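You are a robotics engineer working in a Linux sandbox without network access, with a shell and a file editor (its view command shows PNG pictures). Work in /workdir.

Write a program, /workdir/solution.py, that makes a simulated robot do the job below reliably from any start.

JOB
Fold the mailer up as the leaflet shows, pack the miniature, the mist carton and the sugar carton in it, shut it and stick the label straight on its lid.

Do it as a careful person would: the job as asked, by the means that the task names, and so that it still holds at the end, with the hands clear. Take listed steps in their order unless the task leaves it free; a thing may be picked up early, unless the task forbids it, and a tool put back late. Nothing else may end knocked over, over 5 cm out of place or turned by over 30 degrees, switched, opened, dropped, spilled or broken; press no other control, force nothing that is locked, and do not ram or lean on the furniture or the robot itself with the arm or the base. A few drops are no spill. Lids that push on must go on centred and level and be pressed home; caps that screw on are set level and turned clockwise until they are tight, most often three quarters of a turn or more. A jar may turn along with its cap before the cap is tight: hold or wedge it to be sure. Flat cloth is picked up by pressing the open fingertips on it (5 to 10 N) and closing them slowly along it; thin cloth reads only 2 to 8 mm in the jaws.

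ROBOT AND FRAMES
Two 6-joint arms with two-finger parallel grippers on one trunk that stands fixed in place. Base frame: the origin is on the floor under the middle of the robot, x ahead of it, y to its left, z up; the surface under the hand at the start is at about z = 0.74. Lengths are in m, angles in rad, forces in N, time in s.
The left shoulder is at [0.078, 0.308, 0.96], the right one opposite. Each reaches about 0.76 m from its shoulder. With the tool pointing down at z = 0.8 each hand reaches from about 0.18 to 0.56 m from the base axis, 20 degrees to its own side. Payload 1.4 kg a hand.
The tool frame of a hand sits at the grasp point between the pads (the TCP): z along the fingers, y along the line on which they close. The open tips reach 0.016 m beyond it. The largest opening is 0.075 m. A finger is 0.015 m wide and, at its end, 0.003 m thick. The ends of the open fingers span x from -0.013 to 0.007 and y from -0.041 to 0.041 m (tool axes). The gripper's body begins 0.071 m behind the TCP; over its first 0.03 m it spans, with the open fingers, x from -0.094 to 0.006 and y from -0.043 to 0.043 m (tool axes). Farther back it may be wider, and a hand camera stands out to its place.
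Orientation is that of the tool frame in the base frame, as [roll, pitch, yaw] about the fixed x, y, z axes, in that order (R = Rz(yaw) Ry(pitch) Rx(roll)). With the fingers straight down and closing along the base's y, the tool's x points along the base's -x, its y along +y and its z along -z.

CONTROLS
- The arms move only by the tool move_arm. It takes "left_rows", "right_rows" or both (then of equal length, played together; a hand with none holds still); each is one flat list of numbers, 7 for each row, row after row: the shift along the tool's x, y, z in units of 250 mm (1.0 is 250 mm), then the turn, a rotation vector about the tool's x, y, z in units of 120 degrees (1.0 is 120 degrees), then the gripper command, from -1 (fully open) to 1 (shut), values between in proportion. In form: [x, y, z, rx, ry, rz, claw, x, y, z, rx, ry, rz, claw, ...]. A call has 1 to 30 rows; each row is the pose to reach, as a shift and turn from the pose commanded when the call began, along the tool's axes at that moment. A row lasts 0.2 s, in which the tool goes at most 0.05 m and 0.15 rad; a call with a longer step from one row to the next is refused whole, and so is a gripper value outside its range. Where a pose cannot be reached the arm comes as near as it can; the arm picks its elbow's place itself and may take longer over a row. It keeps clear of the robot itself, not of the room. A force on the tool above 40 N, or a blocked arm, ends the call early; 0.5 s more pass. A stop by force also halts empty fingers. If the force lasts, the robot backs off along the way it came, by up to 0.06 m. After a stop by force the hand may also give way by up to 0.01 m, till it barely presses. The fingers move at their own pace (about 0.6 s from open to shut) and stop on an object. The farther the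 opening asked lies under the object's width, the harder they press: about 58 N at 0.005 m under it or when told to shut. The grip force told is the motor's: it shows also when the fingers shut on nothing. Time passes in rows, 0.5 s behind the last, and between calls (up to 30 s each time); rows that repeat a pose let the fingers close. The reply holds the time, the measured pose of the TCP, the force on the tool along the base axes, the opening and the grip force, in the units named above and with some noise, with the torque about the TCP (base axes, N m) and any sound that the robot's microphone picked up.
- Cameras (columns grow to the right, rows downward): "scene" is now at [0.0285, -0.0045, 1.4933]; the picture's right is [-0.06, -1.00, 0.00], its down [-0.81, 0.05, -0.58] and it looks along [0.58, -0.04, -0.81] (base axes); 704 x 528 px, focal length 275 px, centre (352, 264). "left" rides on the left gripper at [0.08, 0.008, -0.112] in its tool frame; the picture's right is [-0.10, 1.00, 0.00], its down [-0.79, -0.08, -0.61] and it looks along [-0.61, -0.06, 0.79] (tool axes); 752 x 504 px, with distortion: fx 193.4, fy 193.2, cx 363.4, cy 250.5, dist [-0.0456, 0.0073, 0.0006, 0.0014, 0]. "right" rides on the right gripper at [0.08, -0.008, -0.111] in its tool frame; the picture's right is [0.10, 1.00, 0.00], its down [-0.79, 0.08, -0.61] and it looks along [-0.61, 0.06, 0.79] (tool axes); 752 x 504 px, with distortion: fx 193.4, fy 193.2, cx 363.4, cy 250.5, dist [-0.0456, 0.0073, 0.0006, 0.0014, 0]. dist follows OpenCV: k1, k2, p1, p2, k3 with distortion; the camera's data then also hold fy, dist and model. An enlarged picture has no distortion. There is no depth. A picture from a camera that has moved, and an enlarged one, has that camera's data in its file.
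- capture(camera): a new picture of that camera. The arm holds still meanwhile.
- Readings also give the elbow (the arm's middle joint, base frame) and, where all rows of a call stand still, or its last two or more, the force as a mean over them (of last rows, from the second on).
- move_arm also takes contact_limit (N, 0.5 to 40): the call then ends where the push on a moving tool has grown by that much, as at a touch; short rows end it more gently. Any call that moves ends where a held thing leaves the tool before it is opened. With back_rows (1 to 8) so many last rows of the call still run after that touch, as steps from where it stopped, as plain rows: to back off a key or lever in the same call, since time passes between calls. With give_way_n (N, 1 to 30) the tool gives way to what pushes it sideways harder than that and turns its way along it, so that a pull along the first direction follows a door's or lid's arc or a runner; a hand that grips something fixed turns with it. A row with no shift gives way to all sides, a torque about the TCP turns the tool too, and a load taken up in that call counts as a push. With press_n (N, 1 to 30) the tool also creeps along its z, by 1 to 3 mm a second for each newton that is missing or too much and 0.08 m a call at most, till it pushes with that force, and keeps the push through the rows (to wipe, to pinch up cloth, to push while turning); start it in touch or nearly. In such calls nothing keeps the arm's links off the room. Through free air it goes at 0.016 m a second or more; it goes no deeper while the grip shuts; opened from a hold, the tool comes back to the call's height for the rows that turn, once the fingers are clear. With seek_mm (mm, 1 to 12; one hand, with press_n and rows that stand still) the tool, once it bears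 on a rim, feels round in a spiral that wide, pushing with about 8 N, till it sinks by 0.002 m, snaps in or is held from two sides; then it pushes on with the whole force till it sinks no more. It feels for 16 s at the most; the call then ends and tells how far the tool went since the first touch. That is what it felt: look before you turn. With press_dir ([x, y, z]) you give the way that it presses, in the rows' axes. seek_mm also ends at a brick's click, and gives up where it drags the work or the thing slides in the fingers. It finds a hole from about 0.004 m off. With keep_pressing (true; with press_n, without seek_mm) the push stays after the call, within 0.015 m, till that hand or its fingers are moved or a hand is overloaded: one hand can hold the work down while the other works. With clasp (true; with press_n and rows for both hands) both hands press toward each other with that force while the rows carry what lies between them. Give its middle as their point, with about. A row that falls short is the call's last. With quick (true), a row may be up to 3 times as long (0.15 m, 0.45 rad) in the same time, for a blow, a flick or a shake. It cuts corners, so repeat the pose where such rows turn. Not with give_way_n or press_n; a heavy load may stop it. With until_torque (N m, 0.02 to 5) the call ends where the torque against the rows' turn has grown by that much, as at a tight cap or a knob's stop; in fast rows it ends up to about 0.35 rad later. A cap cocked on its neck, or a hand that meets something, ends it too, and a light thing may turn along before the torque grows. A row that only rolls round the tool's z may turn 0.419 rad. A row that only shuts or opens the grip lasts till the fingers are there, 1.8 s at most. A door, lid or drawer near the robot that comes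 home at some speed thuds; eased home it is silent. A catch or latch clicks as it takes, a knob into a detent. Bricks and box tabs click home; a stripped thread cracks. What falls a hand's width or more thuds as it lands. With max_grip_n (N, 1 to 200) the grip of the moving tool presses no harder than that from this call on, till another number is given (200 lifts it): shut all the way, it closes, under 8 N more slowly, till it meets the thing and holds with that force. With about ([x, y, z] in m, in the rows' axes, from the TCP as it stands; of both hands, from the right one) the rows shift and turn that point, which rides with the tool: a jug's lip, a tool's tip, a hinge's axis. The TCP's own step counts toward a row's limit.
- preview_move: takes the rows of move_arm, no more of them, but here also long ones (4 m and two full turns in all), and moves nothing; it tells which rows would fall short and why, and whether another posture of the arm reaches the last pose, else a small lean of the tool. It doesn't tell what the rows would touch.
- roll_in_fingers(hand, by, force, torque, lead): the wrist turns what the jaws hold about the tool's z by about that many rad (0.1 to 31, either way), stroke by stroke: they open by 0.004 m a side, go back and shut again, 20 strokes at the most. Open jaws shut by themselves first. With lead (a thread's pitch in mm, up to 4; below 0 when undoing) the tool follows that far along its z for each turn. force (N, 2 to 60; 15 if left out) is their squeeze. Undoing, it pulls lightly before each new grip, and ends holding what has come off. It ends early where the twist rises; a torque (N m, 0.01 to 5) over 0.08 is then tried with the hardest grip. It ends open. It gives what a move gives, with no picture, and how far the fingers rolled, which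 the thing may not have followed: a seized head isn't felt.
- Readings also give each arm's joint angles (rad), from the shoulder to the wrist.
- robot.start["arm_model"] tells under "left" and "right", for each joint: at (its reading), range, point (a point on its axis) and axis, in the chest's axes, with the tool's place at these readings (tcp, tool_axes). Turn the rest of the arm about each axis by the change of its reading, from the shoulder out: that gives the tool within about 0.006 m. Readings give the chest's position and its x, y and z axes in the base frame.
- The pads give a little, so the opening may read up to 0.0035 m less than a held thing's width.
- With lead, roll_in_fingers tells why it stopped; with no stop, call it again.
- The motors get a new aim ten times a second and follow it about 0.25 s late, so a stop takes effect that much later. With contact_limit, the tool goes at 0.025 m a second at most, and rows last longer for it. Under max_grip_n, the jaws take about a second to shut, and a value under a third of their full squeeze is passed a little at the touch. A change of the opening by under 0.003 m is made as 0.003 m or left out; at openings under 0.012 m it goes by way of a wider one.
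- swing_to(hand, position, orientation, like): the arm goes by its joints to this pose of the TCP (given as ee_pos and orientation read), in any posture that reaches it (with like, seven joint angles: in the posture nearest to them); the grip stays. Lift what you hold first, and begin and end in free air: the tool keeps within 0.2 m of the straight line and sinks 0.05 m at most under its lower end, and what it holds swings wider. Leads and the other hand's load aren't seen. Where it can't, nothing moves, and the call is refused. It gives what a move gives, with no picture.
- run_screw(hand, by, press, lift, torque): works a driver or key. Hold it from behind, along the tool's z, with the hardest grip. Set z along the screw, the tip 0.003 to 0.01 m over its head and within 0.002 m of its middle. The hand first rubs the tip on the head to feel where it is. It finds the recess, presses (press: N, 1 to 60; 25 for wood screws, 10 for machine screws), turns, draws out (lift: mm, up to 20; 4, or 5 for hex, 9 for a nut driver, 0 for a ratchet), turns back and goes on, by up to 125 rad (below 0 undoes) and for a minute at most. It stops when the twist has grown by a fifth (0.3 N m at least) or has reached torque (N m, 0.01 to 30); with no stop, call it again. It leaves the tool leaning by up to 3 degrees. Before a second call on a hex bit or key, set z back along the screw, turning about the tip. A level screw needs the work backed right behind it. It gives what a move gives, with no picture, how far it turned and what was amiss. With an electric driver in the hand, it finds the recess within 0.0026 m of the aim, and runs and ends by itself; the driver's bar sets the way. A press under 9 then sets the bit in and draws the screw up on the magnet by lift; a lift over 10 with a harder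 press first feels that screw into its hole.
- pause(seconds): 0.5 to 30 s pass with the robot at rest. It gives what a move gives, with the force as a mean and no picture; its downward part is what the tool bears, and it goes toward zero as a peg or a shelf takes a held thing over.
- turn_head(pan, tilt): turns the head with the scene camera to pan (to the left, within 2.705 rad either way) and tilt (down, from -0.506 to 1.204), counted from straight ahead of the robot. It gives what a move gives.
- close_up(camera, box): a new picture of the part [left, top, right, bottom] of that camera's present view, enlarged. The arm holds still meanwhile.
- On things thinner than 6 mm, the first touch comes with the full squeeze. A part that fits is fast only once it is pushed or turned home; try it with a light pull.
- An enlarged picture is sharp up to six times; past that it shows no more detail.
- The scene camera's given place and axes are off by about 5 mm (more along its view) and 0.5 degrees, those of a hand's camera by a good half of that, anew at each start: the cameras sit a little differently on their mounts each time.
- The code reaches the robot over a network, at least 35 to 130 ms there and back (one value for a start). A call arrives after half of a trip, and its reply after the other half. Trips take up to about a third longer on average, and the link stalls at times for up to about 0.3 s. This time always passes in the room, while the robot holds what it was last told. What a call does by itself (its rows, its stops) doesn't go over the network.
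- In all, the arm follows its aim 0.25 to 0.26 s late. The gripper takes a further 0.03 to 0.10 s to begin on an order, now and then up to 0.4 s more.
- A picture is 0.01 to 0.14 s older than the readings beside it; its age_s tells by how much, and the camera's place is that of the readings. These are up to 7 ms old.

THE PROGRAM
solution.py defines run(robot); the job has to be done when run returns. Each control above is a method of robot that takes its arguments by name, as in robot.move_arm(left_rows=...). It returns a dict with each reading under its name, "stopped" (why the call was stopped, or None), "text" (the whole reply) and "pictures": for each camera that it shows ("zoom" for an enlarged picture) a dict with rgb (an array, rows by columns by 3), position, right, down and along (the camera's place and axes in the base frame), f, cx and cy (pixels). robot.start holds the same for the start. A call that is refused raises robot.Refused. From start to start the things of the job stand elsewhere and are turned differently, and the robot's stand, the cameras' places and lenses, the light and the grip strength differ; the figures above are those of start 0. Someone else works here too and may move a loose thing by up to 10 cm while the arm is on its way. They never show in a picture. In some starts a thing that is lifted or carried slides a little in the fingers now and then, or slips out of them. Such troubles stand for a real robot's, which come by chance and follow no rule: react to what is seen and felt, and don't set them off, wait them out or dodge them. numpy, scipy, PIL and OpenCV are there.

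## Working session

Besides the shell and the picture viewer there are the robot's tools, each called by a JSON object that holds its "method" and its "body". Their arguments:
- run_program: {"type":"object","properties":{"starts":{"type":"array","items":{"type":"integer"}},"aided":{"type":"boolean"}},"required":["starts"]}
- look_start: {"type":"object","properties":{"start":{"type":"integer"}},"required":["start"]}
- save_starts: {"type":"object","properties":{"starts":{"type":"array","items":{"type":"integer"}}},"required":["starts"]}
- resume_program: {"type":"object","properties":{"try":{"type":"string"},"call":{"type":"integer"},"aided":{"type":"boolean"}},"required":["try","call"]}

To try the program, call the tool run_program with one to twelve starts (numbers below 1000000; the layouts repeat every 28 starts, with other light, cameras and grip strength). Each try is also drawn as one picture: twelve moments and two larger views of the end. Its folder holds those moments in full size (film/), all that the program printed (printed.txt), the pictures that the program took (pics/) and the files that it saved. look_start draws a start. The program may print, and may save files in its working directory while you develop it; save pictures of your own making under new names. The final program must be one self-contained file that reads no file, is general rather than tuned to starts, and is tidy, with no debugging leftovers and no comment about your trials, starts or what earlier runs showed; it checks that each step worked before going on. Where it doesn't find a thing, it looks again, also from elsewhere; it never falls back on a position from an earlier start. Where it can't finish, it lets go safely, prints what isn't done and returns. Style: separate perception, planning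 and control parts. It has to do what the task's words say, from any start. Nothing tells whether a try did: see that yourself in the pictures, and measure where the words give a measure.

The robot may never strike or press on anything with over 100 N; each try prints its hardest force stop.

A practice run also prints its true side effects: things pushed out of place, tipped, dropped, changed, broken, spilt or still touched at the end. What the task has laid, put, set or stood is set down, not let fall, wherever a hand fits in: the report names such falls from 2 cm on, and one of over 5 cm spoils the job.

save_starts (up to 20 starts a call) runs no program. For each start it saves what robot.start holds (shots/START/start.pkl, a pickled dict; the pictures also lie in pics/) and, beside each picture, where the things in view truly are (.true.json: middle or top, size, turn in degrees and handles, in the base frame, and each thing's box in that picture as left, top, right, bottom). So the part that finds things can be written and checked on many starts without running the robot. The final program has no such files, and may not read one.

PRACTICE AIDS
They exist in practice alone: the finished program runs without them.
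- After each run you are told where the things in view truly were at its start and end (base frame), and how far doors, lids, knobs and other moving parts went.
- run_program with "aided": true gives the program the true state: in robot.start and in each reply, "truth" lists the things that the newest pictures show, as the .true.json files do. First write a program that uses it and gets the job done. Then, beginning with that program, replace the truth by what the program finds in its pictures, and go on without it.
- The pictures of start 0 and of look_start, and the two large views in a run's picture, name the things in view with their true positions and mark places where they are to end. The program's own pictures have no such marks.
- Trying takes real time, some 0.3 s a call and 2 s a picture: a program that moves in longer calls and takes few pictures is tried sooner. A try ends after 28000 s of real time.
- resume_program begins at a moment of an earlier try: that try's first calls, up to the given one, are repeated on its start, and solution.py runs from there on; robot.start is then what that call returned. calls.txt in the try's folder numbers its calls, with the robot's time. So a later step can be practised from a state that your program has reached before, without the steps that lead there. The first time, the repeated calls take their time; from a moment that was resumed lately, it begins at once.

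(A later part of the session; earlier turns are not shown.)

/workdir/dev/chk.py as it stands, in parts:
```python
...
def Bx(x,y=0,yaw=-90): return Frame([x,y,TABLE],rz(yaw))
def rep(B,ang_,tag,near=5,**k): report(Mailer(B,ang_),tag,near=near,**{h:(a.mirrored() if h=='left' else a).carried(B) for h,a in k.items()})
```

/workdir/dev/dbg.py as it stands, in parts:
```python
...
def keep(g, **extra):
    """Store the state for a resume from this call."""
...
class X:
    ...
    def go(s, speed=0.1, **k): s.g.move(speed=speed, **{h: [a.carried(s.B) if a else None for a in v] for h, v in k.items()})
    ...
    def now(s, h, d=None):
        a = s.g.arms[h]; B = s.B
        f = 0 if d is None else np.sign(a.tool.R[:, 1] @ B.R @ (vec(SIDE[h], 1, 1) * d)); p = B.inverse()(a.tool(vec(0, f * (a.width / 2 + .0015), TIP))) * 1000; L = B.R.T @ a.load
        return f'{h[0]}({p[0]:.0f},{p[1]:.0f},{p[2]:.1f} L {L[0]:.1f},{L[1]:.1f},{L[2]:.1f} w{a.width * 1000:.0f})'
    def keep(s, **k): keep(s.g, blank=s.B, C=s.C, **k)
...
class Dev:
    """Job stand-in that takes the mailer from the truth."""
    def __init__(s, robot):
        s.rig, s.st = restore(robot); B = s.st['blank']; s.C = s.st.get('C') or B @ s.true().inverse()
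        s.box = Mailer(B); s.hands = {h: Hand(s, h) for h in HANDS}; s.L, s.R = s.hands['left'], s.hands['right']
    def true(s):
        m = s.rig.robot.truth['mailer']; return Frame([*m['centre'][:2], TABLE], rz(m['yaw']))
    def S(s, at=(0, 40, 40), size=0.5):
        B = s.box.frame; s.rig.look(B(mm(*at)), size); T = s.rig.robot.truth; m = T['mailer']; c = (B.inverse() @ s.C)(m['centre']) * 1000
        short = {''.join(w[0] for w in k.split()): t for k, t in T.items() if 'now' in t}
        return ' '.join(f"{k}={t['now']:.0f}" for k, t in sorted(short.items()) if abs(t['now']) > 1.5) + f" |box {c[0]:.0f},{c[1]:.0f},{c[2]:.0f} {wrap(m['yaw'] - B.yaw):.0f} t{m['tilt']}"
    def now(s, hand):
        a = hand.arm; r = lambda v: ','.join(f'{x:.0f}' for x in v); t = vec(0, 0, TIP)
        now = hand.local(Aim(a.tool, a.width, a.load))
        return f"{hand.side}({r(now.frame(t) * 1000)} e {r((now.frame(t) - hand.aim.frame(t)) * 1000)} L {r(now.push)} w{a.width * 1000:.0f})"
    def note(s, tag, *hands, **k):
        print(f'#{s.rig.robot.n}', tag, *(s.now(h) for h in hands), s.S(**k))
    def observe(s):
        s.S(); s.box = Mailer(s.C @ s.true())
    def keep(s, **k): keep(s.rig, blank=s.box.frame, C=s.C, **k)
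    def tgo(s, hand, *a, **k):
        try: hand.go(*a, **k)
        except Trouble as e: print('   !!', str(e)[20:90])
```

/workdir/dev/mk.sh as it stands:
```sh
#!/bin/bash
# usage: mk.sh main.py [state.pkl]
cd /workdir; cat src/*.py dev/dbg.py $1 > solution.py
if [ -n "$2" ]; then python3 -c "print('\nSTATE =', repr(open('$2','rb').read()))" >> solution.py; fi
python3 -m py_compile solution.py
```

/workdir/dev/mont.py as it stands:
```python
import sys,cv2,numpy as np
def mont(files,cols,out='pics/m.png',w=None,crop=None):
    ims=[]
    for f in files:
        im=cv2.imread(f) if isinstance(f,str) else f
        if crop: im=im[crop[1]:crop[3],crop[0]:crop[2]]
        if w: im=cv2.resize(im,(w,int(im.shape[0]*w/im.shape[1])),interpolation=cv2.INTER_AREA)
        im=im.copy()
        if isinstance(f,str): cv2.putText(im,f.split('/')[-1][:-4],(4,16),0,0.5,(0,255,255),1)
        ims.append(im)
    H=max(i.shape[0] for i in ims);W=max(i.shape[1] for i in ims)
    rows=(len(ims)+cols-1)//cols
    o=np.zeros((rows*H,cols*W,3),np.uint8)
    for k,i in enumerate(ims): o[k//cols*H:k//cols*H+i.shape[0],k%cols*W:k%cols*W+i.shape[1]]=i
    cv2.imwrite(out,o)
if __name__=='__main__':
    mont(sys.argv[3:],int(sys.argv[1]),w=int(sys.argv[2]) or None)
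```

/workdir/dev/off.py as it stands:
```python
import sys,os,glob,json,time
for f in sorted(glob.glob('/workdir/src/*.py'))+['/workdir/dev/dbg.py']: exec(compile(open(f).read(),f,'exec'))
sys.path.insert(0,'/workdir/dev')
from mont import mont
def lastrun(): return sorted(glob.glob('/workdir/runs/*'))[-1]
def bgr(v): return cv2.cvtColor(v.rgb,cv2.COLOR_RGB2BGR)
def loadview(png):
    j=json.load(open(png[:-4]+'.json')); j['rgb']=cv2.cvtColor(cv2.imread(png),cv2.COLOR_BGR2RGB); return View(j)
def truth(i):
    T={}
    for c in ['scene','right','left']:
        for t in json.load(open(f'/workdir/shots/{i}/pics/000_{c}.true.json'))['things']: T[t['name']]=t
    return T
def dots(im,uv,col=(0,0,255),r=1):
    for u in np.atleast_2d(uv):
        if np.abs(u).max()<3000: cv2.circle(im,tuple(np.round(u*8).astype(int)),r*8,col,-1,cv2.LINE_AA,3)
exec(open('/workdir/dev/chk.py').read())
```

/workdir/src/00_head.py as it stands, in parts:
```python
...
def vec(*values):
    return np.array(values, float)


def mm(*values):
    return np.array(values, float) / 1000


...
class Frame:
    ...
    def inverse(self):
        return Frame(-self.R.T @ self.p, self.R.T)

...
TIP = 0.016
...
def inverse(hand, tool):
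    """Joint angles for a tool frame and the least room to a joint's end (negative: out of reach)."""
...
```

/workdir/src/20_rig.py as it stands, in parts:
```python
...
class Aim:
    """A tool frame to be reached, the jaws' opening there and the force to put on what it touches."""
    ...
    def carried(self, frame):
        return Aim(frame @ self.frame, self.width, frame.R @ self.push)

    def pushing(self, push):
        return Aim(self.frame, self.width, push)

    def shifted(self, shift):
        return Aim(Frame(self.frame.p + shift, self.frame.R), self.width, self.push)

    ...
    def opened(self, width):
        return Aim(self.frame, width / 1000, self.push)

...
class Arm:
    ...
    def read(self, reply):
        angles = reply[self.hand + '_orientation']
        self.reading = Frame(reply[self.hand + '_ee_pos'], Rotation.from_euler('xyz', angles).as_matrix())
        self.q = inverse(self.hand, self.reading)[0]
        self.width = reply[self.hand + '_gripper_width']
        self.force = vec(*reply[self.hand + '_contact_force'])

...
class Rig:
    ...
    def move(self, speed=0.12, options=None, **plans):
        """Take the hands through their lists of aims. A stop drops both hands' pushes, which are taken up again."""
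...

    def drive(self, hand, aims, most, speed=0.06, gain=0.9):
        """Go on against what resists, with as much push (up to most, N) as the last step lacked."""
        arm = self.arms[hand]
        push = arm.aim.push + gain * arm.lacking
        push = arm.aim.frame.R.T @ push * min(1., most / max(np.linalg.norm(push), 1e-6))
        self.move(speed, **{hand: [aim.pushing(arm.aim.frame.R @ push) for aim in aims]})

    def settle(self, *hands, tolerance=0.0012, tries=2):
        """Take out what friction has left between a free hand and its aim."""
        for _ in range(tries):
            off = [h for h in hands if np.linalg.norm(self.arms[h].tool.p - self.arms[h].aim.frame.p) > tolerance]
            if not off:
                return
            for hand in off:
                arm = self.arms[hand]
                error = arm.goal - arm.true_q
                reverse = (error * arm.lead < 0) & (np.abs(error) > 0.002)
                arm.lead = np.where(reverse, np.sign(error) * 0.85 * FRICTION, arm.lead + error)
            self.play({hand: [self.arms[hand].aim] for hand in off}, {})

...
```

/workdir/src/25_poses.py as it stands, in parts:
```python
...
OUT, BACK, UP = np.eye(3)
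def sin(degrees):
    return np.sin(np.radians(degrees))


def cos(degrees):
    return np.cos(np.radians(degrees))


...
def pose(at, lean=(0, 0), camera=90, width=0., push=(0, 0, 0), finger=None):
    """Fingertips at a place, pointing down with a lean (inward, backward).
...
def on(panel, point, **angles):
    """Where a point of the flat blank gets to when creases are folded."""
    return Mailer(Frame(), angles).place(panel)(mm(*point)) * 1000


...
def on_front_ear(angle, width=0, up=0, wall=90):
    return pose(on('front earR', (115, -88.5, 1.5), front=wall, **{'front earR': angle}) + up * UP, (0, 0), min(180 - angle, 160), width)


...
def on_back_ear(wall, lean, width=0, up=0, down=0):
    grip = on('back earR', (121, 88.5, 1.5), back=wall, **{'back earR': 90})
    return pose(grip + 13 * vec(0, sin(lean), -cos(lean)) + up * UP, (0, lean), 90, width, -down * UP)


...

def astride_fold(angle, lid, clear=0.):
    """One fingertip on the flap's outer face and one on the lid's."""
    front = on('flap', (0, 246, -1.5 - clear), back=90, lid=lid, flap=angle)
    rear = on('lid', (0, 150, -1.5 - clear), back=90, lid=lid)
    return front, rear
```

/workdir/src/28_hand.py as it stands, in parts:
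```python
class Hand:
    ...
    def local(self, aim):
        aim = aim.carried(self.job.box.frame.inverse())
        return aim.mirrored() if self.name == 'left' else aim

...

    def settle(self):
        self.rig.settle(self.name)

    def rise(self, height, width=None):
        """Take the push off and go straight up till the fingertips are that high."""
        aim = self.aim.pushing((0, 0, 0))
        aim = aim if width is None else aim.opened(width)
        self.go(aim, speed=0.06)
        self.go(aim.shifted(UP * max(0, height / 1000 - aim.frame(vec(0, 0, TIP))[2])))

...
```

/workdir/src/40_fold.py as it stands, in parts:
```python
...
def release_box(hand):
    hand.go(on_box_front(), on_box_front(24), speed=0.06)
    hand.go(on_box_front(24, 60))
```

```bash
cd /workdir
python3 - <<'E'
p='src/25_poses.py'; s=open(p).read()
s=s[:s.index("def astride_fold")]
s+='''def on_side_top(up=0, down=0):
    return pose((91, -5, 73.5 + up), (55, 0), 0, 36, -down * UP)


def astride_fold(flap, lid, clear=0., lean=12):
    """One fingertip on the flap's outer face, and one on the lid's where the jaws span that far."""
    front = on('flap', (25, 243, -1.5 - clear), back=90, lid=lid, flap=flap)
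    across, outer = vec(0, cos(lean), sin(lean)), vec(0, cos(lid), sin(lid))
    span = (on('lid', (25, 150, -1.5), back=90, lid=lid) - front) @ outer / (across @ outer)
    on_flap = np.clip((flap - 55) / 40, 0, 1) * 3.6 * (clear == 0)
    on_lid = max(0, 150 - on_flap * (40 + 90 * cos(flap))) / 45 * (flap > 95)
    push = -on_flap * vec(0, cos(lid + flap), sin(lid + flap)) - on_lid * outer
    return pose(front, (0, lean), 0, min(72, span - 3 + np.interp(flap, (85, 105), (10, 0))), push, -BACK)


def on_lid(lid, reach=46, width=72, force=0., up=0., lean=12):
    """The rear fingertip on the lid, that far from its hinge."""
    place = on('lid', (25, 113.5 + reach, -up), back=90, lid=lid)
    return pose(place, (0, lean), 0, width, -force * vec(0, cos(lid), sin(lid)), BACK)
'''
open(p,'w').write(s)
E
cat > /tmp/a.py <<'E'
exec(open('/workdir/dev/off.py').read())
A=dict(front=90,back=90,lid=-26,outerL=90,topL=81,innerL=99,outerR=90,topR=81,innerR=99,wingL=100,wingR=100); A.update({k+s:90 for k in('front ear','back ear') for s in 'LR'})
hold=on_side_top(down=15)
for B in (Bx(0.392,0.014),):
  for lean in (12,20,28):
   for l,a in ((-20,55),(-10,65),(0,78),(15,94),(35,112),(50,119),(62,112)):
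    p=astride_fold(a,l,lean=lean)
    rep(B,{**A,'lid':l,'flap':a},f'{lean} {l} {a} w{p.width*1000:.0f} {np.round(p.push,1)}',left=hold,right=p,near=3)
  for l in (62,75,90): rep(B,{**A,'lid':l,'flap':90+(90-l)*.7},f'{l}',left=hold,right=on_lid(l,force=6),near=3)
E
python3 /tmp/a.py
```

```text
12 -20 55 w47 [-0. -0.  0.] | l room 0.61 tbl 55 | r room -0.11(J4) tbl 202 | gap 59 cmd 107
12 -10 65 w48 [-0.  -0.5 -0.7] | l room 0.61 tbl 55 | r room 0.15(J4) tbl 197 | gap 56 cmd 98
12 0 78 w49 [-0.  -0.4 -2. ] | l room 0.61 tbl 55 | r room 0.28 tbl 185 | gap 44 cmd 83
12 15 94 w45 [-0.   1.1 -3.3] | l room 0.61 tbl 55 | r room 0.43 tbl 160 | gap 25 cmd 59
12 35 112 w41 [-0.   0.7 -3.6] | l room 0.61 tbl 55 | r room 0.58 tbl 126 | gap 19 cmd 34
12 50 119 w47 [-0.   1.2 -3.5] | l room 0.61 tbl 55 | r room 0.66 tbl 103 | gap 21 cmd 28
12 62 112 w61 [-0.   2.3 -2.9] | l room 0.61 tbl 55 | r room 0.71 tbl 87 | gap 23 cmd 28
20 -20 55 w51 [-0. -0.  0.] | l room 0.61 tbl 55 | r room 0.29 tbl 201 flap:3 | gap 54 cmd 102
20 -10 65 w50 [-0.  -0.5 -0.7] | l room 0.61 tbl 55 | r room 0.38 tbl 196 | gap 51 cmd 92
20 0 78 w51 [-0.  -0.4 -2. ] | l room 0.61 tbl 55 | r room 0.47 tbl 184 | gap 41 cmd 78
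20 15 94 w45 [-0.   1.1 -3.3] | l room 0.61 tbl 55 | r room 0.60 tbl 159 | gap 25 cmd 54
20 35 112 w39 [-0.   0.7 -3.6] | l room 0.61 tbl 55 | r room 0.74 tbl 125 | gap 20 cmd 35
20 50 119 w42 [-0.   1.2 -3.5] | l room 0.61 tbl 55 | r room 0.82 tbl 102 | gap 22 cmd 30
20 62 112 w52 [-0.   2.3 -2.9] | l room 0.61 tbl 55 | r room 0.87 tbl 86 | gap 22 cmd 28
28 -20 55 w57 [-0. -0.  0.] | l room 0.61 tbl 55 | r room 0.52 tbl 200 flap:0 | gap 49 cmd 96
28 -10 65 w55 [-0.  -0.5 -0.7] | l room 0.61 tbl 55 | r room 0.58 tbl 195 | gap 44 cmd 87
28 0 78 w54 [-0.  -0.4 -2. ] | l room 0.61 tbl 55 | r room 0.65 tbl 182 | gap 34 cmd 70
28 15 94 w46 [-0.   1.1 -3.3] | l room 0.61 tbl 55 | r room 0.76 tbl 158 | gap 24 cmd 50
28 35 112 w38 [-0.   0.7 -3.6] | l room 0.61 tbl 55 | r room 0.89 tbl 123 lid:2 flap:2 | gap 20 cmd 34
28 50 119 w39 [-0.   1.2 -3.5] | l room 0.61 tbl 55 | r room 0.97 tbl 101 | gap 20 cmd 31
28 62 112 w46 [-0.   2.3 -2.9] | l room 0.61 tbl 55 | r room 1.02 tbl 84 | gap 22 cmd 32
62 | l room 0.61 tbl 55 | r room 0.72 tbl 91 | gap 22 cmd 36
75 | l room 0.61 tbl 55 | r room 0.75 tbl 81 | gap 24 cmd 35
90 | l room 0.61 tbl 55 | r room 0.79 tbl 69 | gap 23 cmd 34
```

```bash
cd /workdir; python3 - <<'E'
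p='src/25_poses.py'; s=open(p).read()
s=s.replace("def astride_fold(flap, lid, clear=0., lean=12):","def astride_fold(flap, lid, clear=0.):")
s=s.replace("    front = on('flap', (25, 243","    lean = np.interp(lid, (-20, 35), (24, 12))\n    front = on('flap', (25, 243")
s=s.replace("return pose(front, (0, lean), 0,","return pose(front, (12, lean), 0,")
s=s.replace("up=0., lean=12):","up=0.):").replace("return pose(place, (0, lean), 0, width, -force","return pose(place, (12, 12), 0, width, -force")
open(p,'w').write(s)
E
cat > dev/f6.py <<'E'

def run(robot):
    j = Dev(robot); L, R = j.L, j.R
    def S(): return ' '.join(w for w in j.S().split() if not w.startswith(('riw','rwt','row','liw','lwt','low','lfe','rfe','lbe','rbe')))
    def note(t, *hs): print(j.rig.robot.n, t, *(j.now(h) for h in hs), S())
    release_box(L); j.observe()
    L.go(on_side_top(50), on_side_top(6)); L.settle()
    L.go(on_side_top(), on_side_top(down=15), speed=0.04); note('hold', L)
    R.go(astride_fold(55, -20, 10).opened(72).shifted(mm(30, 0, 40)), astride_fold(55, -20, 10).opened(72)); note('over', R); j.keep()
    for l, a in ((-20,55),(-10,65),(0,78),(15,94),(25,104),(35,112),(43,117),(50,119),(56,117),(62,112)):
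        R.go(astride_fold(a, l), speed=0.05); note(f'{l} {a}', R)
    j.keep()
    for l in (64, 72, 80, 90):
        R.go(on_lid(l, force=6), speed=0.04); note(l, R)
    for f in (12, 20):
        R.go(on_lid(90, force=f), speed=0.04); note(f, R)
    j.keep()
    R.go(on_lid(90), speed=0.04); R.rise(130); note('free', R, L)
    robot.pause(seconds=10); j.rig.robot.n += 1; note('later'); j.keep()
E
dev/mk.sh dev/f6.py runs/052_start5/state650.pkl
```

```text
(no output)
```

{"method": "resume_program", "body": {"try": "052_start5", "call": 650, "aided": true}}

```text
start 5: the program ran to its end; ended at 641 s after 75 calls; force stops 0; side effects: none; picture: runs/053_start5/film.png
truly, at the start (base frame, m): mailer middle [0.425, -0.045, 0.741], turned -96.0 degrees; miniature middle [0.374, 0.265, 0.75], turned -5.0 degrees; mailer inside top [0.429, -0.046, 0.743], turned -96.0 degrees; mist carton middle [0.59, 0.196, 0.748], turned -11.0 degrees; sugar carton middle [0.428, 0.373, 0.748], turned 153.0 degrees; label middle [0.407, -0.37, 0.815], turned -101.0 degrees; label feeder middle [0.456, -0.38, 0.777], turned -101.0 degrees; mailer right inner wall middle [0.405, -0.244, 0.741], turned to -0.0 degrees (shut 90.0, open 0.0); mailer right wall top middle [0.409, -0.208, 0.741], turned to -0.0 degrees (shut 90.0, open 0.0); mailer right front ear middle [0.336, -0.147, 0.741], turned to -0.0 degrees (shut 90.0, open 0.0); mailer right outer wall middle [0.412, -0.172, 0.741], turned to -0.0 degrees (shut 90.0, open 0.0); mailer right back ear middle [0.492, -0.163, 0.741], turned to 0.0 degrees (shut 90.0, open 0.0)
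truly, at the end (base frame, m): mailer middle [0.386, 0.007, 0.741], turned -90.0 degrees; miniature middle [0.374, 0.265, 0.75], turned -5.0 degrees; mist carton middle [0.59, 0.196, 0.748], turned -11.0 degrees; sugar carton middle [0.428, 0.373, 0.748], turned 153.0 degrees; mailer tuck flap middle [0.331, 0.008, 0.854], turned to 51.8 degrees (shut 90.0, open 0.0); mailer left front ear middle [0.361, 0.098, 0.773], turned to 89.4 degrees (shut 90.0, open 0.0); mailer left outer wall middle [0.387, 0.101, 0.775], turned to 89.7 degrees (shut 90.0, open 0.0); mailer left inner wall middle [0.387, 0.094, 0.777], turned to 97.8 degrees (shut 90.0, open 0.0); mailer lid middle [0.395, 0.007, 0.835], turned to 52.6 degrees (shut 90.0, open 0.0); mailer left wall top middle [0.387, 0.097, 0.809], turned to 81.5 degrees (shut 90.0, open 0.0); mailer left lid wing middle [0.383, 0.085, 0.815], turned to 100.3 degrees (shut 90.0, open 0.0); mailer right lid wing middle [0.382, -0.07, 0.815], turned to 102.3 degrees (shut 90.0, open 0.0); mailer right wall top middle [0.386, -0.083, 0.809], turned to 80.5 degrees (shut 90.0, open 0.0); mailer front wall middle [0.34, 0.008, 0.775], turned to 90.7 degrees (shut 90.0, open 0.0); mailer right inner wall middle [0.386, -0.079, 0.777], turned to 98.8 degrees (shut 90.0, open 0.0); mailer right outer wall middle [0.386, -0.086, 0.775], turned to 89.7 degrees (shut 90.0, open 0.0)
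truly, parts that move: mailer right inner wall turns from 90 (shut) to 0 (open) degrees: -0 at the start, -0 to 98.8 on the way, 98.8 at the end; mailer right wall top turns from 90 (shut) to 0 (open) degrees: -0 at the start, -0 to 80.5 on the way, 80.5 at the end; mailer right front ear turns from 90 (shut) to 0 (open) degrees: -0 at the start, -0 to 89.5 on the way, 89.4 at the end; mailer right outer wall turns from 90 (shut) to 0 (open) degrees: -0 at the start, -0 to 89.7 on the way, 89.7 at the end; mailer right back ear turns from 90 (shut) to 0 (open) degrees: 0 at the start, 0 to 0 on the way, 0 at the end; mailer left front ear turns from 90 (shut) to 0 (open) degrees: 89.5 at the start, 89.4 to 89.8 on the way, 89.4 at the end; mailer left inner wall turns from 90 (shut) to 0 (open) degrees: 98.5 at the start, 97.8 to 98.7 on the way, 97.8 at the end; mailer left outer wall turns from 90 (shut) to 0 (open) degrees: 90 at the start, 89.6 to 90.3 on the way, 89.7 at the end
664 hold L(127,-49,20 e 36,-44,-53 L 0,-0,0 w36) fw=91 llw=100 rlw=103 tf=55 |box 0,0,1 -0 t0
667 over R(26,88,204 e 1,0,1 L -0,1,-2 w72) fw=91 l=-19 llw=100 rlw=103 tf=57 |box 0,0,1 -0 t0
kept 668
670 -20 55 R(25,84,198 e -0,1,-1 L -0,-0,1 w54) fw=91 l=-19 llw=100 rlw=103 tf=55 |box 0,0,1 -0 t0
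673 -10 65 R(25,56,191 e -0,-0,-1 L -0,-2,1 w51) fw=91 l=-11 llw=100 rlw=103 tf=64 |box -0,-1,1 -1 t0
676 0 78 R(24,32,177 e -1,-1,-1 L -0,-1,-1 w51) fw=91 llw=100 rlw=103 tf=76 |box -1,-2,1 -1 t0
679 15 94 R(24,6,149 e -1,-2,-3 L -0,0,-1 w46) l=16 llw=100 rlw=102 tf=92 |box -1,-2,1 -1 t0
682 25 104 R(25,-9,127 e -0,-6,-6 L -0,2,-6 w42) l=30 llw=100 rlw=102 tf=98 |box -1,-1,1 -1 t0
685 35 112 R(24,-15,113 e -1,-7,-2 L -0,3,-9 w41) l=39 llw=100 rlw=102 tf=101 |box -1,-1,1 -1 t0
688 43 117 R(25,-13,100 e -0,-5,-3 L -0,2,-6 w44) fw=91 l=51 llw=100 rlw=102 tf=96 |box -1,7,1 1 t0
691 50 119 R(25,-12,89 e -0,-3,-4 L -0,1,-6 w47) fw=91 l=62 llw=100 rlw=102 tf=83 |box -1,14,1 2 t0
694 56 117 R(24,-10,81 e -1,-1,-4 L -0,2,-5 w52) fw=91 l=71 llw=100 rlw=102 tf=70 |box -2,21,1 2 t0
697 62 112 R(23,-5,77 e -2,4,-1 L -0,2,-5 w61) fw=91 l=72 rlw=102 tf=63 |box -3,26,1 2 t0
kept 698
700 64 R(30,-44,72 e 5,-13,-10 L 0,-2,-2 w72) fw=91 l=77 llw=100 rlw=102 tf=58 |box 7,-3,1 -1 t0
703 72 R(30,-45,69 e 5,-11,-8 L 0,-1,-4 w72) fw=91 l=80 rlw=102 tf=58 |box 7,-3,1 -1 t0
706 80 R(30,-45,64 e 5,-10,-6 L -0,0,-8 w72) fw=91 l=85 rlw=102 tf=54 |box 7,-3,1 -1 t0
709 90 R(32,-43,62 e 7,-7,0 L -1,2,-12 w72) fw=91 l=86 rlw=102 tf=49 |box 7,-3,1 -1 t0
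712 12 R(32,-44,61 e 7,-8,-2 L -1,2,-18 w72) fw=91 l=86 rlw=102 tf=46 |box 7,-3,1 -1 t0
715 20 R(33,-46,58 e 8,-10,-4 L -0,2,-27 w72) fw=91 l=87 rlw=102 tf=41 |box 7,-3,1 -1 t0
kept 716
722 free R(25,-35,132 e 0,1,2 L 0,-0,1 w72) L(127,-50,21 e 36,-45,-53 L 0,0,-0 w36) l=53 llw=100 rlw=102 tf=52 |box 5,-1,1 -1 t0
724 later l=53 llw=100 rlw=102 tf=52 |box 5,-1,1 -1 t0
kept 725
```

```bash
cd /workdir; python3 - <<'E'
p='src/25_poses.py'; s=open(p).read()
s=s.replace('''def on_side_top(up=0, down=0):
    return pose((91, -5, 73.5 + up), (55, 0), 0, 36, -down * UP)''','''def on_side_top(x, up=0, down=0):
    return pose((x, -5, 74 + up), (54, 0), 0, 36, -down * UP)''')
a=s.index("    on_flap = np.clip"); b=s.index("def on_lid")
s=s[:a]+'''    normal = np.clip((flap - 55) / 40, 0, 1) * 4 * (clear == 0)
    along = (np.clip((lid + 20) / 40, 0, 1) * 150 * (clear == 0) - normal * (40 + 90 * cos(flap))) / (90 * sin(flap))
    push = normal * -vec(0, cos(lid + flap), sin(lid + flap)) + along * vec(0, -sin(lid + flap), cos(lid + flap))
    return pose(front, (12, lean), 0, min(72, span - 3 + np.interp(flap, (85, 110), (12, 2))), push, -BACK)


'''+s[b:]
open(p,'w').write(s)
p='src/28_hand.py'; s=open(p).read()
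s=s.replace('''    def settle(self):''','''    def follow(self, aims, most, speed=0.05):
        """Go from aim to aim against what resists, adding the push (up to most, N) that the last one lacked."""
        extra = np.zeros(3)
        for aim in map(self.placed, aims):
            self.rig.move(speed, **{self.name: [aim.pushing(aim.push + extra)]})
            extra = extra + 0.8 * self.arm.lacking
            extra *= min(1., most / max(np.linalg.norm(extra), 1e-6))
            self.job.trace(self)

    @property
    def tips(self):
        """Where the fingertips are (mm)."""
        return self.local(Aim(self.arm.tool, 0.)).frame(vec(0, 0, TIP)) * 1000

    def settle(self):''')
open(p,'w').write(s)
p='src/20_rig.py'; s=open(p).read()
a=s.index("    def drive("); b=s.index("    def settle(")
s=s[:a]+s[b:]
open(p,'w').write(s)
p='dev/dbg.py'; s=open(p).read()
s=s.replace("    def observe(s):","""    def trace(s, hand): s.note(np.round(hand.aim.push, 1), hand)
    def observe(s):""")
s=s.replace("""for k, t in sorted(short.items()) if abs(t['now']) > 1.5)""","""for k, t in sorted(short.items()) if abs(t['now']) > 1.5 and not k.startswith(s.hide))""")
s=s.replace('''    """Job stand-in that takes the mailer from the truth."""''','''    """Job stand-in that takes the mailer from the truth."""
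    hide = ()''')
open(p,'w').write(s)
E
cat > dev/f6.py <<'E'

def run(robot):
    j = Dev(robot); L, R = j.L, j.R; j.hide = ('riw','rwt','row','liw','lwt','low','lfe','rfe','lbe','rbe'); note = j.note
    release_box(L); j.observe()
    x = 86
    L.go(on_side_top(x, 50), on_side_top(x, 6)); L.settle()
    L.go(on_side_top(x), on_side_top(x, down=3), speed=0.04); note('touch', L)
    L.go(on_side_top(x, down=13), speed=0.04); note('hold', L)
    R.go(astride_fold(55, -20, 10).opened(72).shifted(mm(30, 0, 40)), astride_fold(55, -20, 10).opened(72)); note('over', R); j.keep()
    R.go(*(astride_fold(a, l) for l, a in ((-20,55),(-10,66),(0,80))), speed=0.06)
    R.follow([astride_fold(a, l) for l, a in ((12,95),(24,107),(35,114),(43,118),(49,120),(55,118),(62,114))], 4)
    j.keep()
    for l in (64, 72):
        R.go(on_lid(l, force=4), speed=0.04); note(l, R)
    L.go(on_side_top(x), on_side_top(x + 30, 30), speed=0.06); note('off', L)
    for l in (80, 90):
        R.go(on_lid(l, force=6), speed=0.04); note(l, R)
    for f in (12, 20):
        R.go(on_lid(90, force=f), speed=0.04); note(f, R)
    j.keep()
    R.go(on_lid(90), speed=0.04); R.rise(130); note('free', R, L)
    j.rig.robot.pause(seconds=10); note('later'); j.keep()
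E
dev/mk.sh dev/f6.py runs/052_start5/state650.pkl
```

```text
(no output)
```

{"method": "resume_program", "body": {"try": "052_start5", "call": 650, "aided": true}}

```text
start 5: the program ran to its end; ended at 642 s after 74 calls; force stops 0; side effects: none; picture: runs/054_start5/film.png
truly, at the start (base frame, m): mailer middle [0.425, -0.045, 0.741], turned -96.0 degrees; miniature middle [0.374, 0.265, 0.75], turned -5.0 degrees; mailer inside top [0.429, -0.046, 0.743], turned -96.0 degrees; mist carton middle [0.59, 0.196, 0.748], turned -11.0 degrees; sugar carton middle [0.428, 0.373, 0.748], turned 153.0 degrees; label middle [0.407, -0.37, 0.815], turned -101.0 degrees; label feeder middle [0.456, -0.38, 0.777], turned -101.0 degrees; mailer right inner wall middle [0.405, -0.244, 0.741], turned to -0.0 degrees (shut 90.0, open 0.0); mailer right wall top middle [0.409, -0.208, 0.741], turned to -0.0 degrees (shut 90.0, open 0.0); mailer right front ear middle [0.336, -0.147, 0.741], turned to -0.0 degrees (shut 90.0, open 0.0); mailer right outer wall middle [0.412, -0.172, 0.741], turned to -0.0 degrees (shut 90.0, open 0.0); mailer right back ear middle [0.492, -0.163, 0.741], turned to 0.0 degrees (shut 90.0, open 0.0)
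truly, at the end (base frame, m): mailer middle [0.38, 0.008, 0.741], turned -94.0 degrees; miniature middle [0.374, 0.265, 0.75], turned -5.0 degrees; mist carton middle [0.59, 0.196, 0.748], turned -11.0 degrees; sugar carton middle [0.428, 0.373, 0.748], turned 153.0 degrees; mailer tuck flap middle [0.327, 0.012, 0.851], turned to 62.0 degrees (shut 90.0, open 0.0); mailer left wall top middle [0.386, 0.098, 0.809], turned to 81.6 degrees (shut 90.0, open 0.0); mailer left lid wing middle [0.381, 0.086, 0.816], turned to 100.3 degrees (shut 90.0, open 0.0); mailer lid middle [0.39, 0.008, 0.836], turned to 51.2 degrees (shut 90.0, open 0.0); mailer left outer wall middle [0.386, 0.102, 0.775], turned to 89.7 degrees (shut 90.0, open 0.0); mailer right lid wing middle [0.371, -0.068, 0.816], turned to 102.3 degrees (shut 90.0, open 0.0); mailer left inner wall middle [0.385, 0.094, 0.777], turned to 97.7 degrees (shut 90.0, open 0.0); mailer right wall top middle [0.374, -0.082, 0.809], turned to 80.5 degrees (shut 90.0, open 0.0); mailer front wall middle [0.334, 0.011, 0.775], turned to 90.7 degrees (shut 90.0, open 0.0); mailer right inner wall middle [0.375, -0.078, 0.777], turned to 98.8 degrees (shut 90.0, open 0.0); mailer right outer wall middle [0.374, -0.085, 0.775], turned to 89.7 degrees (shut 90.0, open 0.0); mailer back wall middle [0.426, 0.005, 0.775], turned to 91.1 degrees (shut 90.0, open 0.0)
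truly, parts that move: mailer right inner wall turns from 90 (shut) to 0 (open) degrees: -0 at the start, -0 to 98.8 on the way, 98.8 at the end; mailer right wall top turns from 90 (shut) to 0 (open) degrees: -0 at the start, -0 to 80.5 on the way, 80.5 at the end; mailer right front ear turns from 90 (shut) to 0 (open) degrees: -0 at the start, -0 to -0 on the way, -0 at the end; mailer right outer wall turns from 90 (shut) to 0 (open) degrees: -0 at the start, -0 to 89.7 on the way, 89.7 at the end; mailer right back ear turns from 90 (shut) to 0 (open) degrees: 0 at the start, 0 to 0 on the way, 0 at the end; mailer left inner wall turns from 90 (shut) to 0 (open) degrees: 97.8 at the start, 97.7 to 97.8 on the way, 97.7 at the end; mailer left wall top turns from 90 (shut) to 0 (open) degrees: 81.5 at the start, 81.5 to 81.6 on the way, 81.6 at the end; mailer left outer wall turns from 90 (shut) to 0 (open) degrees: 89.7 at the start, 89.6 to 90.4 on the way, 89.7 at the end
#664 touch L(87,-3,75 e 1,2,1 L 0,0,-2 w36) bw=90 fw=91 l=-20 llw=100 rlw=103 tf=55 |box 0,-0,1 -0 t0
#667 hold L(89,-6,72 e 3,-1,-2 L -0,0,-13 w36) bw=90 fw=91 l=-20 llw=100 rlw=103 tf=55 |box 0,-0,1 -0 t0
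#670 over R(25,89,203 e 0,0,0 L -0,0,-1 w72) bw=90 fw=91 l=-19 llw=100 rlw=103 tf=56 |box 0,-0,1 -0 t0
kept 671
#675 [ 0.   1.3 -3.8] R(27,9,149 e 2,-4,-6 L -0,0,-1 w49) bw=91 fw=91 l=18 llw=100 rlw=102 tf=90 |box 0,-0,1 -0 t0
#678 [ 0.1  1.8 -2.6] R(27,2,132 e 2,2,-0 L -1,2,-5 w44) bw=91 fw=91 l=25 llw=100 rlw=102 tf=103 |box 0,-0,1 -0 t0
#681 [-0.1  2.3 -2.1] R(26,-3,117 e 1,2,2 L -1,3,-7 w44) fw=91 l=35 llw=100 rlw=102 tf=112 |box 0,-0,1 -0 t0
#684 [-0.4  2.7 -2.3] R(27,-7,102 e 2,-0,-1 L -1,3,-5 w44) fw=91 l=45 llw=100 rlw=102 tf=115 |box 0,-0,1 -0 t0
#687 [-0.5  3.  -1.8] R(27,-7,95 e 2,-0,0 L -2,4,-5 w48) fw=91 l=48 llw=100 rlw=102 tf=115 |box 0,-0,1 -0 t0
#690 [-0.7  3.3 -1.5] R(26,-7,87 e 1,1,0 L -1,4,-5 w53) fw=91 l=51 llw=100 rlw=102 tf=115 |box 0,-0,1 -0 t0
#693 [-0.8  3.3 -1. ] R(24,-3,81 e -1,4,3 L -2,4,-6 w62) fw=91 l=52 llw=100 rlw=102 tf=115 |box 0,-0,1 -0 t0
kept 694
#696 64 R(24,-28,82 e -1,3,-1 L 0,-3,-1 w70) fw=91 l=50 llw=100 rlw=102 tf=104 |box 5,-9,2 -5 t0
#699 72 R(24,-29,79 e -1,4,2 L -0,-1,-5 w70) fw=91 l=55 llw=100 rlw=102 tf=101 |box 5,-9,1 -5 t0
#702 off L(114,-6,104 e -2,-1,-0 L 3,-0,4 w36) fw=91 l=55 llw=100 rlw=102 tf=101 |box 5,-9,1 -5 t0
#705 80 R(24,-35,71 e -1,1,0 L -0,-0,-10 w70) fw=91 l=70 llw=100 rlw=102 tf=86 |box 4,-9,1 -5 t0
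#708 90 R(25,-36,62 e -0,0,-0 L -1,1,-10 w72) fw=91 l=84 llw=100 rlw=102 tf=63 |box 5,-8,1 -5 t0
#711 12 R(26,-36,60 e 1,-0,-2 L -0,0,-15 w72) fw=91 l=85 llw=100 rlw=102 tf=58 |box 5,-8,1 -5 t0
#714 20 R(27,-38,58 e 2,-2,-4 L -0,0,-23 w73) fw=91 l=85 llw=100 rlw=102 tf=58 |box 5,-8,1 -5 t0
kept 715
#721 free R(27,-34,130 e 2,2,-0 L 1,-1,3 w72) L(114,-6,104 e -2,-1,-0 L 3,-0,4 w36) fw=91 l=51 llw=100 rlw=102 tf=62 |box 5,-8,1 -5 t0
#723 later fw=91 l=51 llw=100 rlw=102 tf=62 |box 5,-8,1 -5 t0
kept 724
```

```bash
cd /workdir; python3 - <<'E'
p='src/25_poses.py'; s=open(p).read()
s=s[:s.index("def astride_fold")]
s+='''def over_flap(flap, lid, clear=0.):
    """The front fingertip on the flap's outer face, the rear one closing in on the lid."""
    lean = np.interp(lid, (-20, 42), (24, 6))
    front = on('flap', (25, 241, -1.5 - clear), back=90, lid=lid, flap=flap)
    across, outer = vec(0, cos(lean), sin(lean)), vec(0, cos(lid), sin(lid))
    span = (on('lid', (25, 150, -1.5), back=90, lid=lid) - front) @ outer / (across @ outer)
    normal = np.clip((flap - 55) / 40, 0, 1) * 4 * (clear == 0)
    along = (np.clip((lid + 20) / 40, 0, 1) * 150 * (clear == 0) - normal * (38 + 90 * cos(flap))) / (90 * sin(flap))
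    push = normal * -vec(0, cos(lid + flap), sin(lid + flap)) + along * vec(0, -sin(lid + flap), cos(lid + flap))
    return pose(front, (12, lean), 0, min(72, span - 3 + np.interp(flap, (85, 114), (12, 0))), push, -BACK)


def on_lid(lid, lean, width, force):
    """The rear fingertip on the lid."""
    place = on('lid', (25, 163, -1), back=90, lid=lid)
    return pose(place, (12, lean), 0, width, -force * vec(0, cos(lid), sin(lid)), BACK)
'''
open(p,'w').write(s)
E
cat > /tmp/a.py <<'E'
exec(open('/workdir/dev/off.py').read())
def tips(p): return np.round([p.frame(vec(0,s*(p.width/2+.0015),TIP))[1:]*1000 for s in (-1,1)],1).ravel(), round(p.width*1000,1), np.round(p.push,1), round(inverse('right',p.carried(Bx(0.39,0.01)).frame)[1],2)
for l,a in ((24,107),(34,114),(42,117)): print(l,a,tips(over_flap(a,l)))
for l,b,w in ((46,10,40),(52,16,40),(58,22,40),(60,12,58),(75,12,66)): print(l,tips(on_lid(l,b,w,4)), np.round(on('flap',(25,241,-1.5),back=90,lid=l,flap=116),1))
E
python3 /tmp/a.py
```

```text
24 107 (array([ 22.5, 136.7, -20.4, 128.2]), np.float64(40.7), array([ 0. ,  1.7, -3.8]), np.float64(0.74))
34 114 (array([ 16.1, 118.9, -26.2, 112.7]), np.float64(39.8), array([ 0. ,  2.5, -3.6]), np.float64(0.75))
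42 117 (array([ 16.6, 106.2, -29.9, 101.3]), np.float64(43.8), array([ 0. ,  3. , -3.3]), np.float64(0.74))
46 (array([ 12.6, 104.7, -29.7,  97.2]), 40.0, array([-0. , -2.8, -2.9]), np.float64(0.84)) [ 25.  -32.6  96.1]
52 (array([  9. , 100.9, -32.3,  89.1]), 40.0, array([-0. , -2.5, -3.2]), np.float64(0.99)) [ 25.  -35.1  87.7]
58 (array([  5.8,  96.9, -34. ,  80.7]), 40.0, array([-0. , -2.1, -3.4]), np.float64(1.13)) [ 25.  -36.7  79.1]
60 (array([  4.9,  95.4, -54.8,  82.7]), 58.0, array([-0. , -2. , -3.5]), np.float64(0.94)) [ 25.  -37.   76.2]
75 (array([ -0.7,  83.7, -68.2,  69.4]), 66.0, array([-0. , -1. , -3.9]), np.float64(1.0)) [ 25.  -36.1  54.3]
```

```bash
cd /workdir; sed -i 's/width, -force \* vec(0, cos(lid), sin(lid)), BACK)/width, -force * UP, BACK)/' src/25_poses.py
cat > dev/f6.py <<'E'

def run(robot):
    j = Dev(robot); L, R = j.L, j.R; j.hide = ('riw','rwt','row','liw','lwt','low','lfe','rfe','lbe','rbe'); note = j.note; x = 86
    R.go(*(over_flap(a, l) for l, a in ((-20,55),(-10,66),(0,80),(12,95),(24,107),(34,114),(42,117))), speed=0.06); note('A', R)
    R.follow([on_lid(l, b, 42.5, 4.5) for l, b in ((47,11),(53,17),(59,22))], 4)
    j.keep()
    R.follow([on_lid(l, 12, w, 6) for l, w in ((61,58),(68,64))], 4)
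    L.go(on_side_top(x), on_side_top(x + 30, 30), speed=0.06); note('off', L)
    R.follow([on_lid(l, 12, 68, 7) for l in (76,83,90)], 5)
    for f in (12, 20):
        R.go(on_lid(90, 12, 68, f), speed=0.04); note(f, R)
    j.keep()
    R.rise(130); note('free', R, L)
    j.rig.robot.pause(seconds=10); note('later'); j.keep()
E
dev/mk.sh dev/f6.py runs/054_start5/state671.pkl
```

```text
(no output)
```

{"method": "resume_program", "body": {"try": "054_start5", "call": 671, "aided": true}}

```text
start 5: the program ran to its end; ended at 642 s after 48 calls; force stops 0; side effects: none; picture: runs/055_start5/film.png
truly, at the start (base frame, m): mailer middle [0.425, -0.045, 0.741], turned -96.0 degrees; miniature middle [0.374, 0.265, 0.75], turned -5.0 degrees; mailer inside top [0.429, -0.046, 0.743], turned -96.0 degrees; mist carton middle [0.59, 0.196, 0.748], turned -11.0 degrees; sugar carton middle [0.428, 0.373, 0.748], turned 153.0 degrees; label middle [0.407, -0.37, 0.815], turned -101.0 degrees; label feeder middle [0.456, -0.38, 0.777], turned -101.0 degrees; mailer right inner wall middle [0.405, -0.244, 0.741], turned to -0.0 degrees (shut 90.0, open 0.0); mailer right wall top middle [0.409, -0.208, 0.741], turned to -0.0 degrees (shut 90.0, open 0.0); mailer right front ear middle [0.336, -0.147, 0.741], turned to -0.0 degrees (shut 90.0, open 0.0); mailer right outer wall middle [0.412, -0.172, 0.741], turned to -0.0 degrees (shut 90.0, open 0.0); mailer right back ear middle [0.492, -0.163, 0.741], turned to 0.0 degrees (shut 90.0, open 0.0)
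truly, at the end (base frame, m): mailer middle [0.387, 0.011, 0.741], turned -89.0 degrees; miniature middle [0.374, 0.265, 0.75], turned -5.0 degrees; mist carton middle [0.59, 0.196, 0.748], turned -11.0 degrees; sugar carton middle [0.428, 0.373, 0.748], turned 153.0 degrees; mailer tuck flap middle [0.332, 0.01, 0.852], turned to 54.9 degrees (shut 90.0, open 0.0); mailer left wall top middle [0.386, 0.101, 0.809], turned to 81.6 degrees (shut 90.0, open 0.0); mailer left lid wing middle [0.382, 0.088, 0.815], turned to 100.3 degrees (shut 90.0, open 0.0); mailer lid middle [0.396, 0.011, 0.835], turned to 52.4 degrees (shut 90.0, open 0.0); mailer left outer wall middle [0.386, 0.104, 0.775], turned to 89.7 degrees (shut 90.0, open 0.0); mailer left inner wall middle [0.386, 0.097, 0.777], turned to 97.7 degrees (shut 90.0, open 0.0); mailer right lid wing middle [0.384, -0.066, 0.815], turned to 102.4 degrees (shut 90.0, open 0.0); mailer right wall top middle [0.389, -0.08, 0.809], turned to 80.5 degrees (shut 90.0, open 0.0); mailer front wall middle [0.341, 0.01, 0.775], turned to 90.7 degrees (shut 90.0, open 0.0); mailer right inner wall middle [0.389, -0.076, 0.777], turned to 98.8 degrees (shut 90.0, open 0.0); mailer right outer wall middle [0.389, -0.083, 0.775], turned to 89.7 degrees (shut 90.0, open 0.0); mailer back wall middle [0.433, 0.011, 0.775], turned to 91.1 degrees (shut 90.0, open 0.0)
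truly, parts that move: mailer right inner wall turns from 90 (shut) to 0 (open) degrees: -0 at the start, -0 to 98.8 on the way, 98.8 at the end; mailer right wall top turns from 90 (shut) to 0 (open) degrees: -0 at the start, -0 to 80.5 on the way, 80.5 at the end; mailer right front ear turns from 90 (shut) to 0 (open) degrees: -0 at the start, -0 to -0 on the way, -0 at the end; mailer right outer wall turns from 90 (shut) to 0 (open) degrees: -0 at the start, -0 to 89.7 on the way, 89.7 at the end; mailer right back ear turns from 90 (shut) to 0 (open) degrees: 0 at the start, 0 to 0 on the way, 0 at the end; mailer left inner wall turns from 90 (shut) to 0 (open) degrees: 97.8 at the start, 97.7 to 97.8 on the way, 97.7 at the end; mailer left wall top turns from 90 (shut) to 0 (open) degrees: 81.5 at the start, 81.5 to 81.6 on the way, 81.6 at the end; mailer left outer wall turns from 90 (shut) to 0 (open) degrees: 89.7 at the start, 89.6 to 90.4 on the way, 89.7 at the end
#674 A R(26,-7,103 e 1,0,-1 L -0,3,-5 w44) bw=91 fw=91 l=41 llw=100 rlw=102 tf=115 |box 0,-0,1 -0 t0
#681 [ 0.   0.  -4.5] R(26,-16,99 e 1,-6,-1 L -0,1,-7 w42) fw=91 l=49 llw=100 rlw=102 tf=106 |box 1,1,1 -0 t0
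#684 [-0.1  0.9 -5. ] R(26,-17,98 e 1,-4,4 L -1,2,-5 w41) fw=90 l=50 llw=100 rlw=102 tf=106 |box 1,1,1 -0 t0
#687 [-0.6  2.4 -7.4] R(27,-18,97 e 2,-2,9 L -2,4,-9 w42) fw=91 l=50 llw=100 rlw=102 tf=106 |box 1,1,1 -0 t0
kept 688
#690 [ 0.  0. -6.] R(27,-31,78 e 2,-6,-10 L 1,-0,-4 w58) fw=91 l=72 llw=100 rlw=102 tf=65 |box 1,1,1 -0 t0
#693 [ 0.6 -0.3 -2.8] R(27,-33,73 e 2,-2,-10 L 1,-1,-1 w64) fw=91 l=76 llw=100 rlw=102 tf=63 |box 1,1,1 -0 t0
#696 off L(118,-6,101 e 2,-1,-3 L 3,-1,6 w36) fw=91 l=76 llw=100 rlw=102 tf=63 |box 1,1,1 -0 t0
#699 [ 0.  0. -7.] R(27,-39,65 e 2,-3,-10 L 0,-1,-5 w68) fw=91 l=84 llw=100 rlw=102 tf=62 |box 2,-1,1 -0 t0
#702 [ 0.6 -0.9 -3.1] R(28,-39,65 e 3,-2,-5 L 0,-1,-5 w68) fw=91 l=84 llw=100 rlw=102 tf=60 |box 2,-1,1 -0 t0
#705 [ 0.6 -1.2 -2.2] R(27,-39,63 e 2,-1,-0 L -0,0,-7 w68) fw=91 l=85 llw=100 rlw=102 tf=56 |box 2,-1,1 -0 t0
#708 12 R(29,-38,61 e 4,-1,-3 L -0,0,-15 w68) fw=91 l=86 llw=100 rlw=102 tf=49 |box 2,-1,1 -0 t0
#711 20 R(32,-41,58 e 7,-4,-6 L -0,0,-22 w68) fw=91 l=86 llw=100 rlw=102 tf=45 |box 2,-1,1 -0 t0
kept 712
#716 free R(28,-37,130 e 3,1,0 L 0,-1,3 w68) L(118,-6,101 e 2,-1,-3 L 3,-1,6 w36) fw=91 l=52 llw=100 rlw=102 tf=55 |box 2,-1,1 -0 t0
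#718 later fw=91 l=52 llw=100 rlw=102 tf=55 |box 2,-1,1 -0 t0
kept 719
```

```bash
cd /workdir; sed -i 's/def on_lid(lid, lean, width, force):/def on_lid(lid, lean, width, force, back=0.):/; s/width, -force \* UP, BACK)/width, back * BACK - force * UP, BACK)/' src/25_poses.py
sed -i 's/on_lid(l, b, 42.5, 4.5) for l, b in ((47,11),(53,17),(59,22))/on_lid(l, b, 43, 5, 3.5) for l, b in ((46,10),(51,15),(56,19),(61,22))/' dev/f6.py; sed -i 's/((61,58),(68,64))/((63,58),(68,64))/' dev/f6.py
dev/mk.sh dev/f6.py runs/054_start5/state671.pkl
```

```text
(no output)
```

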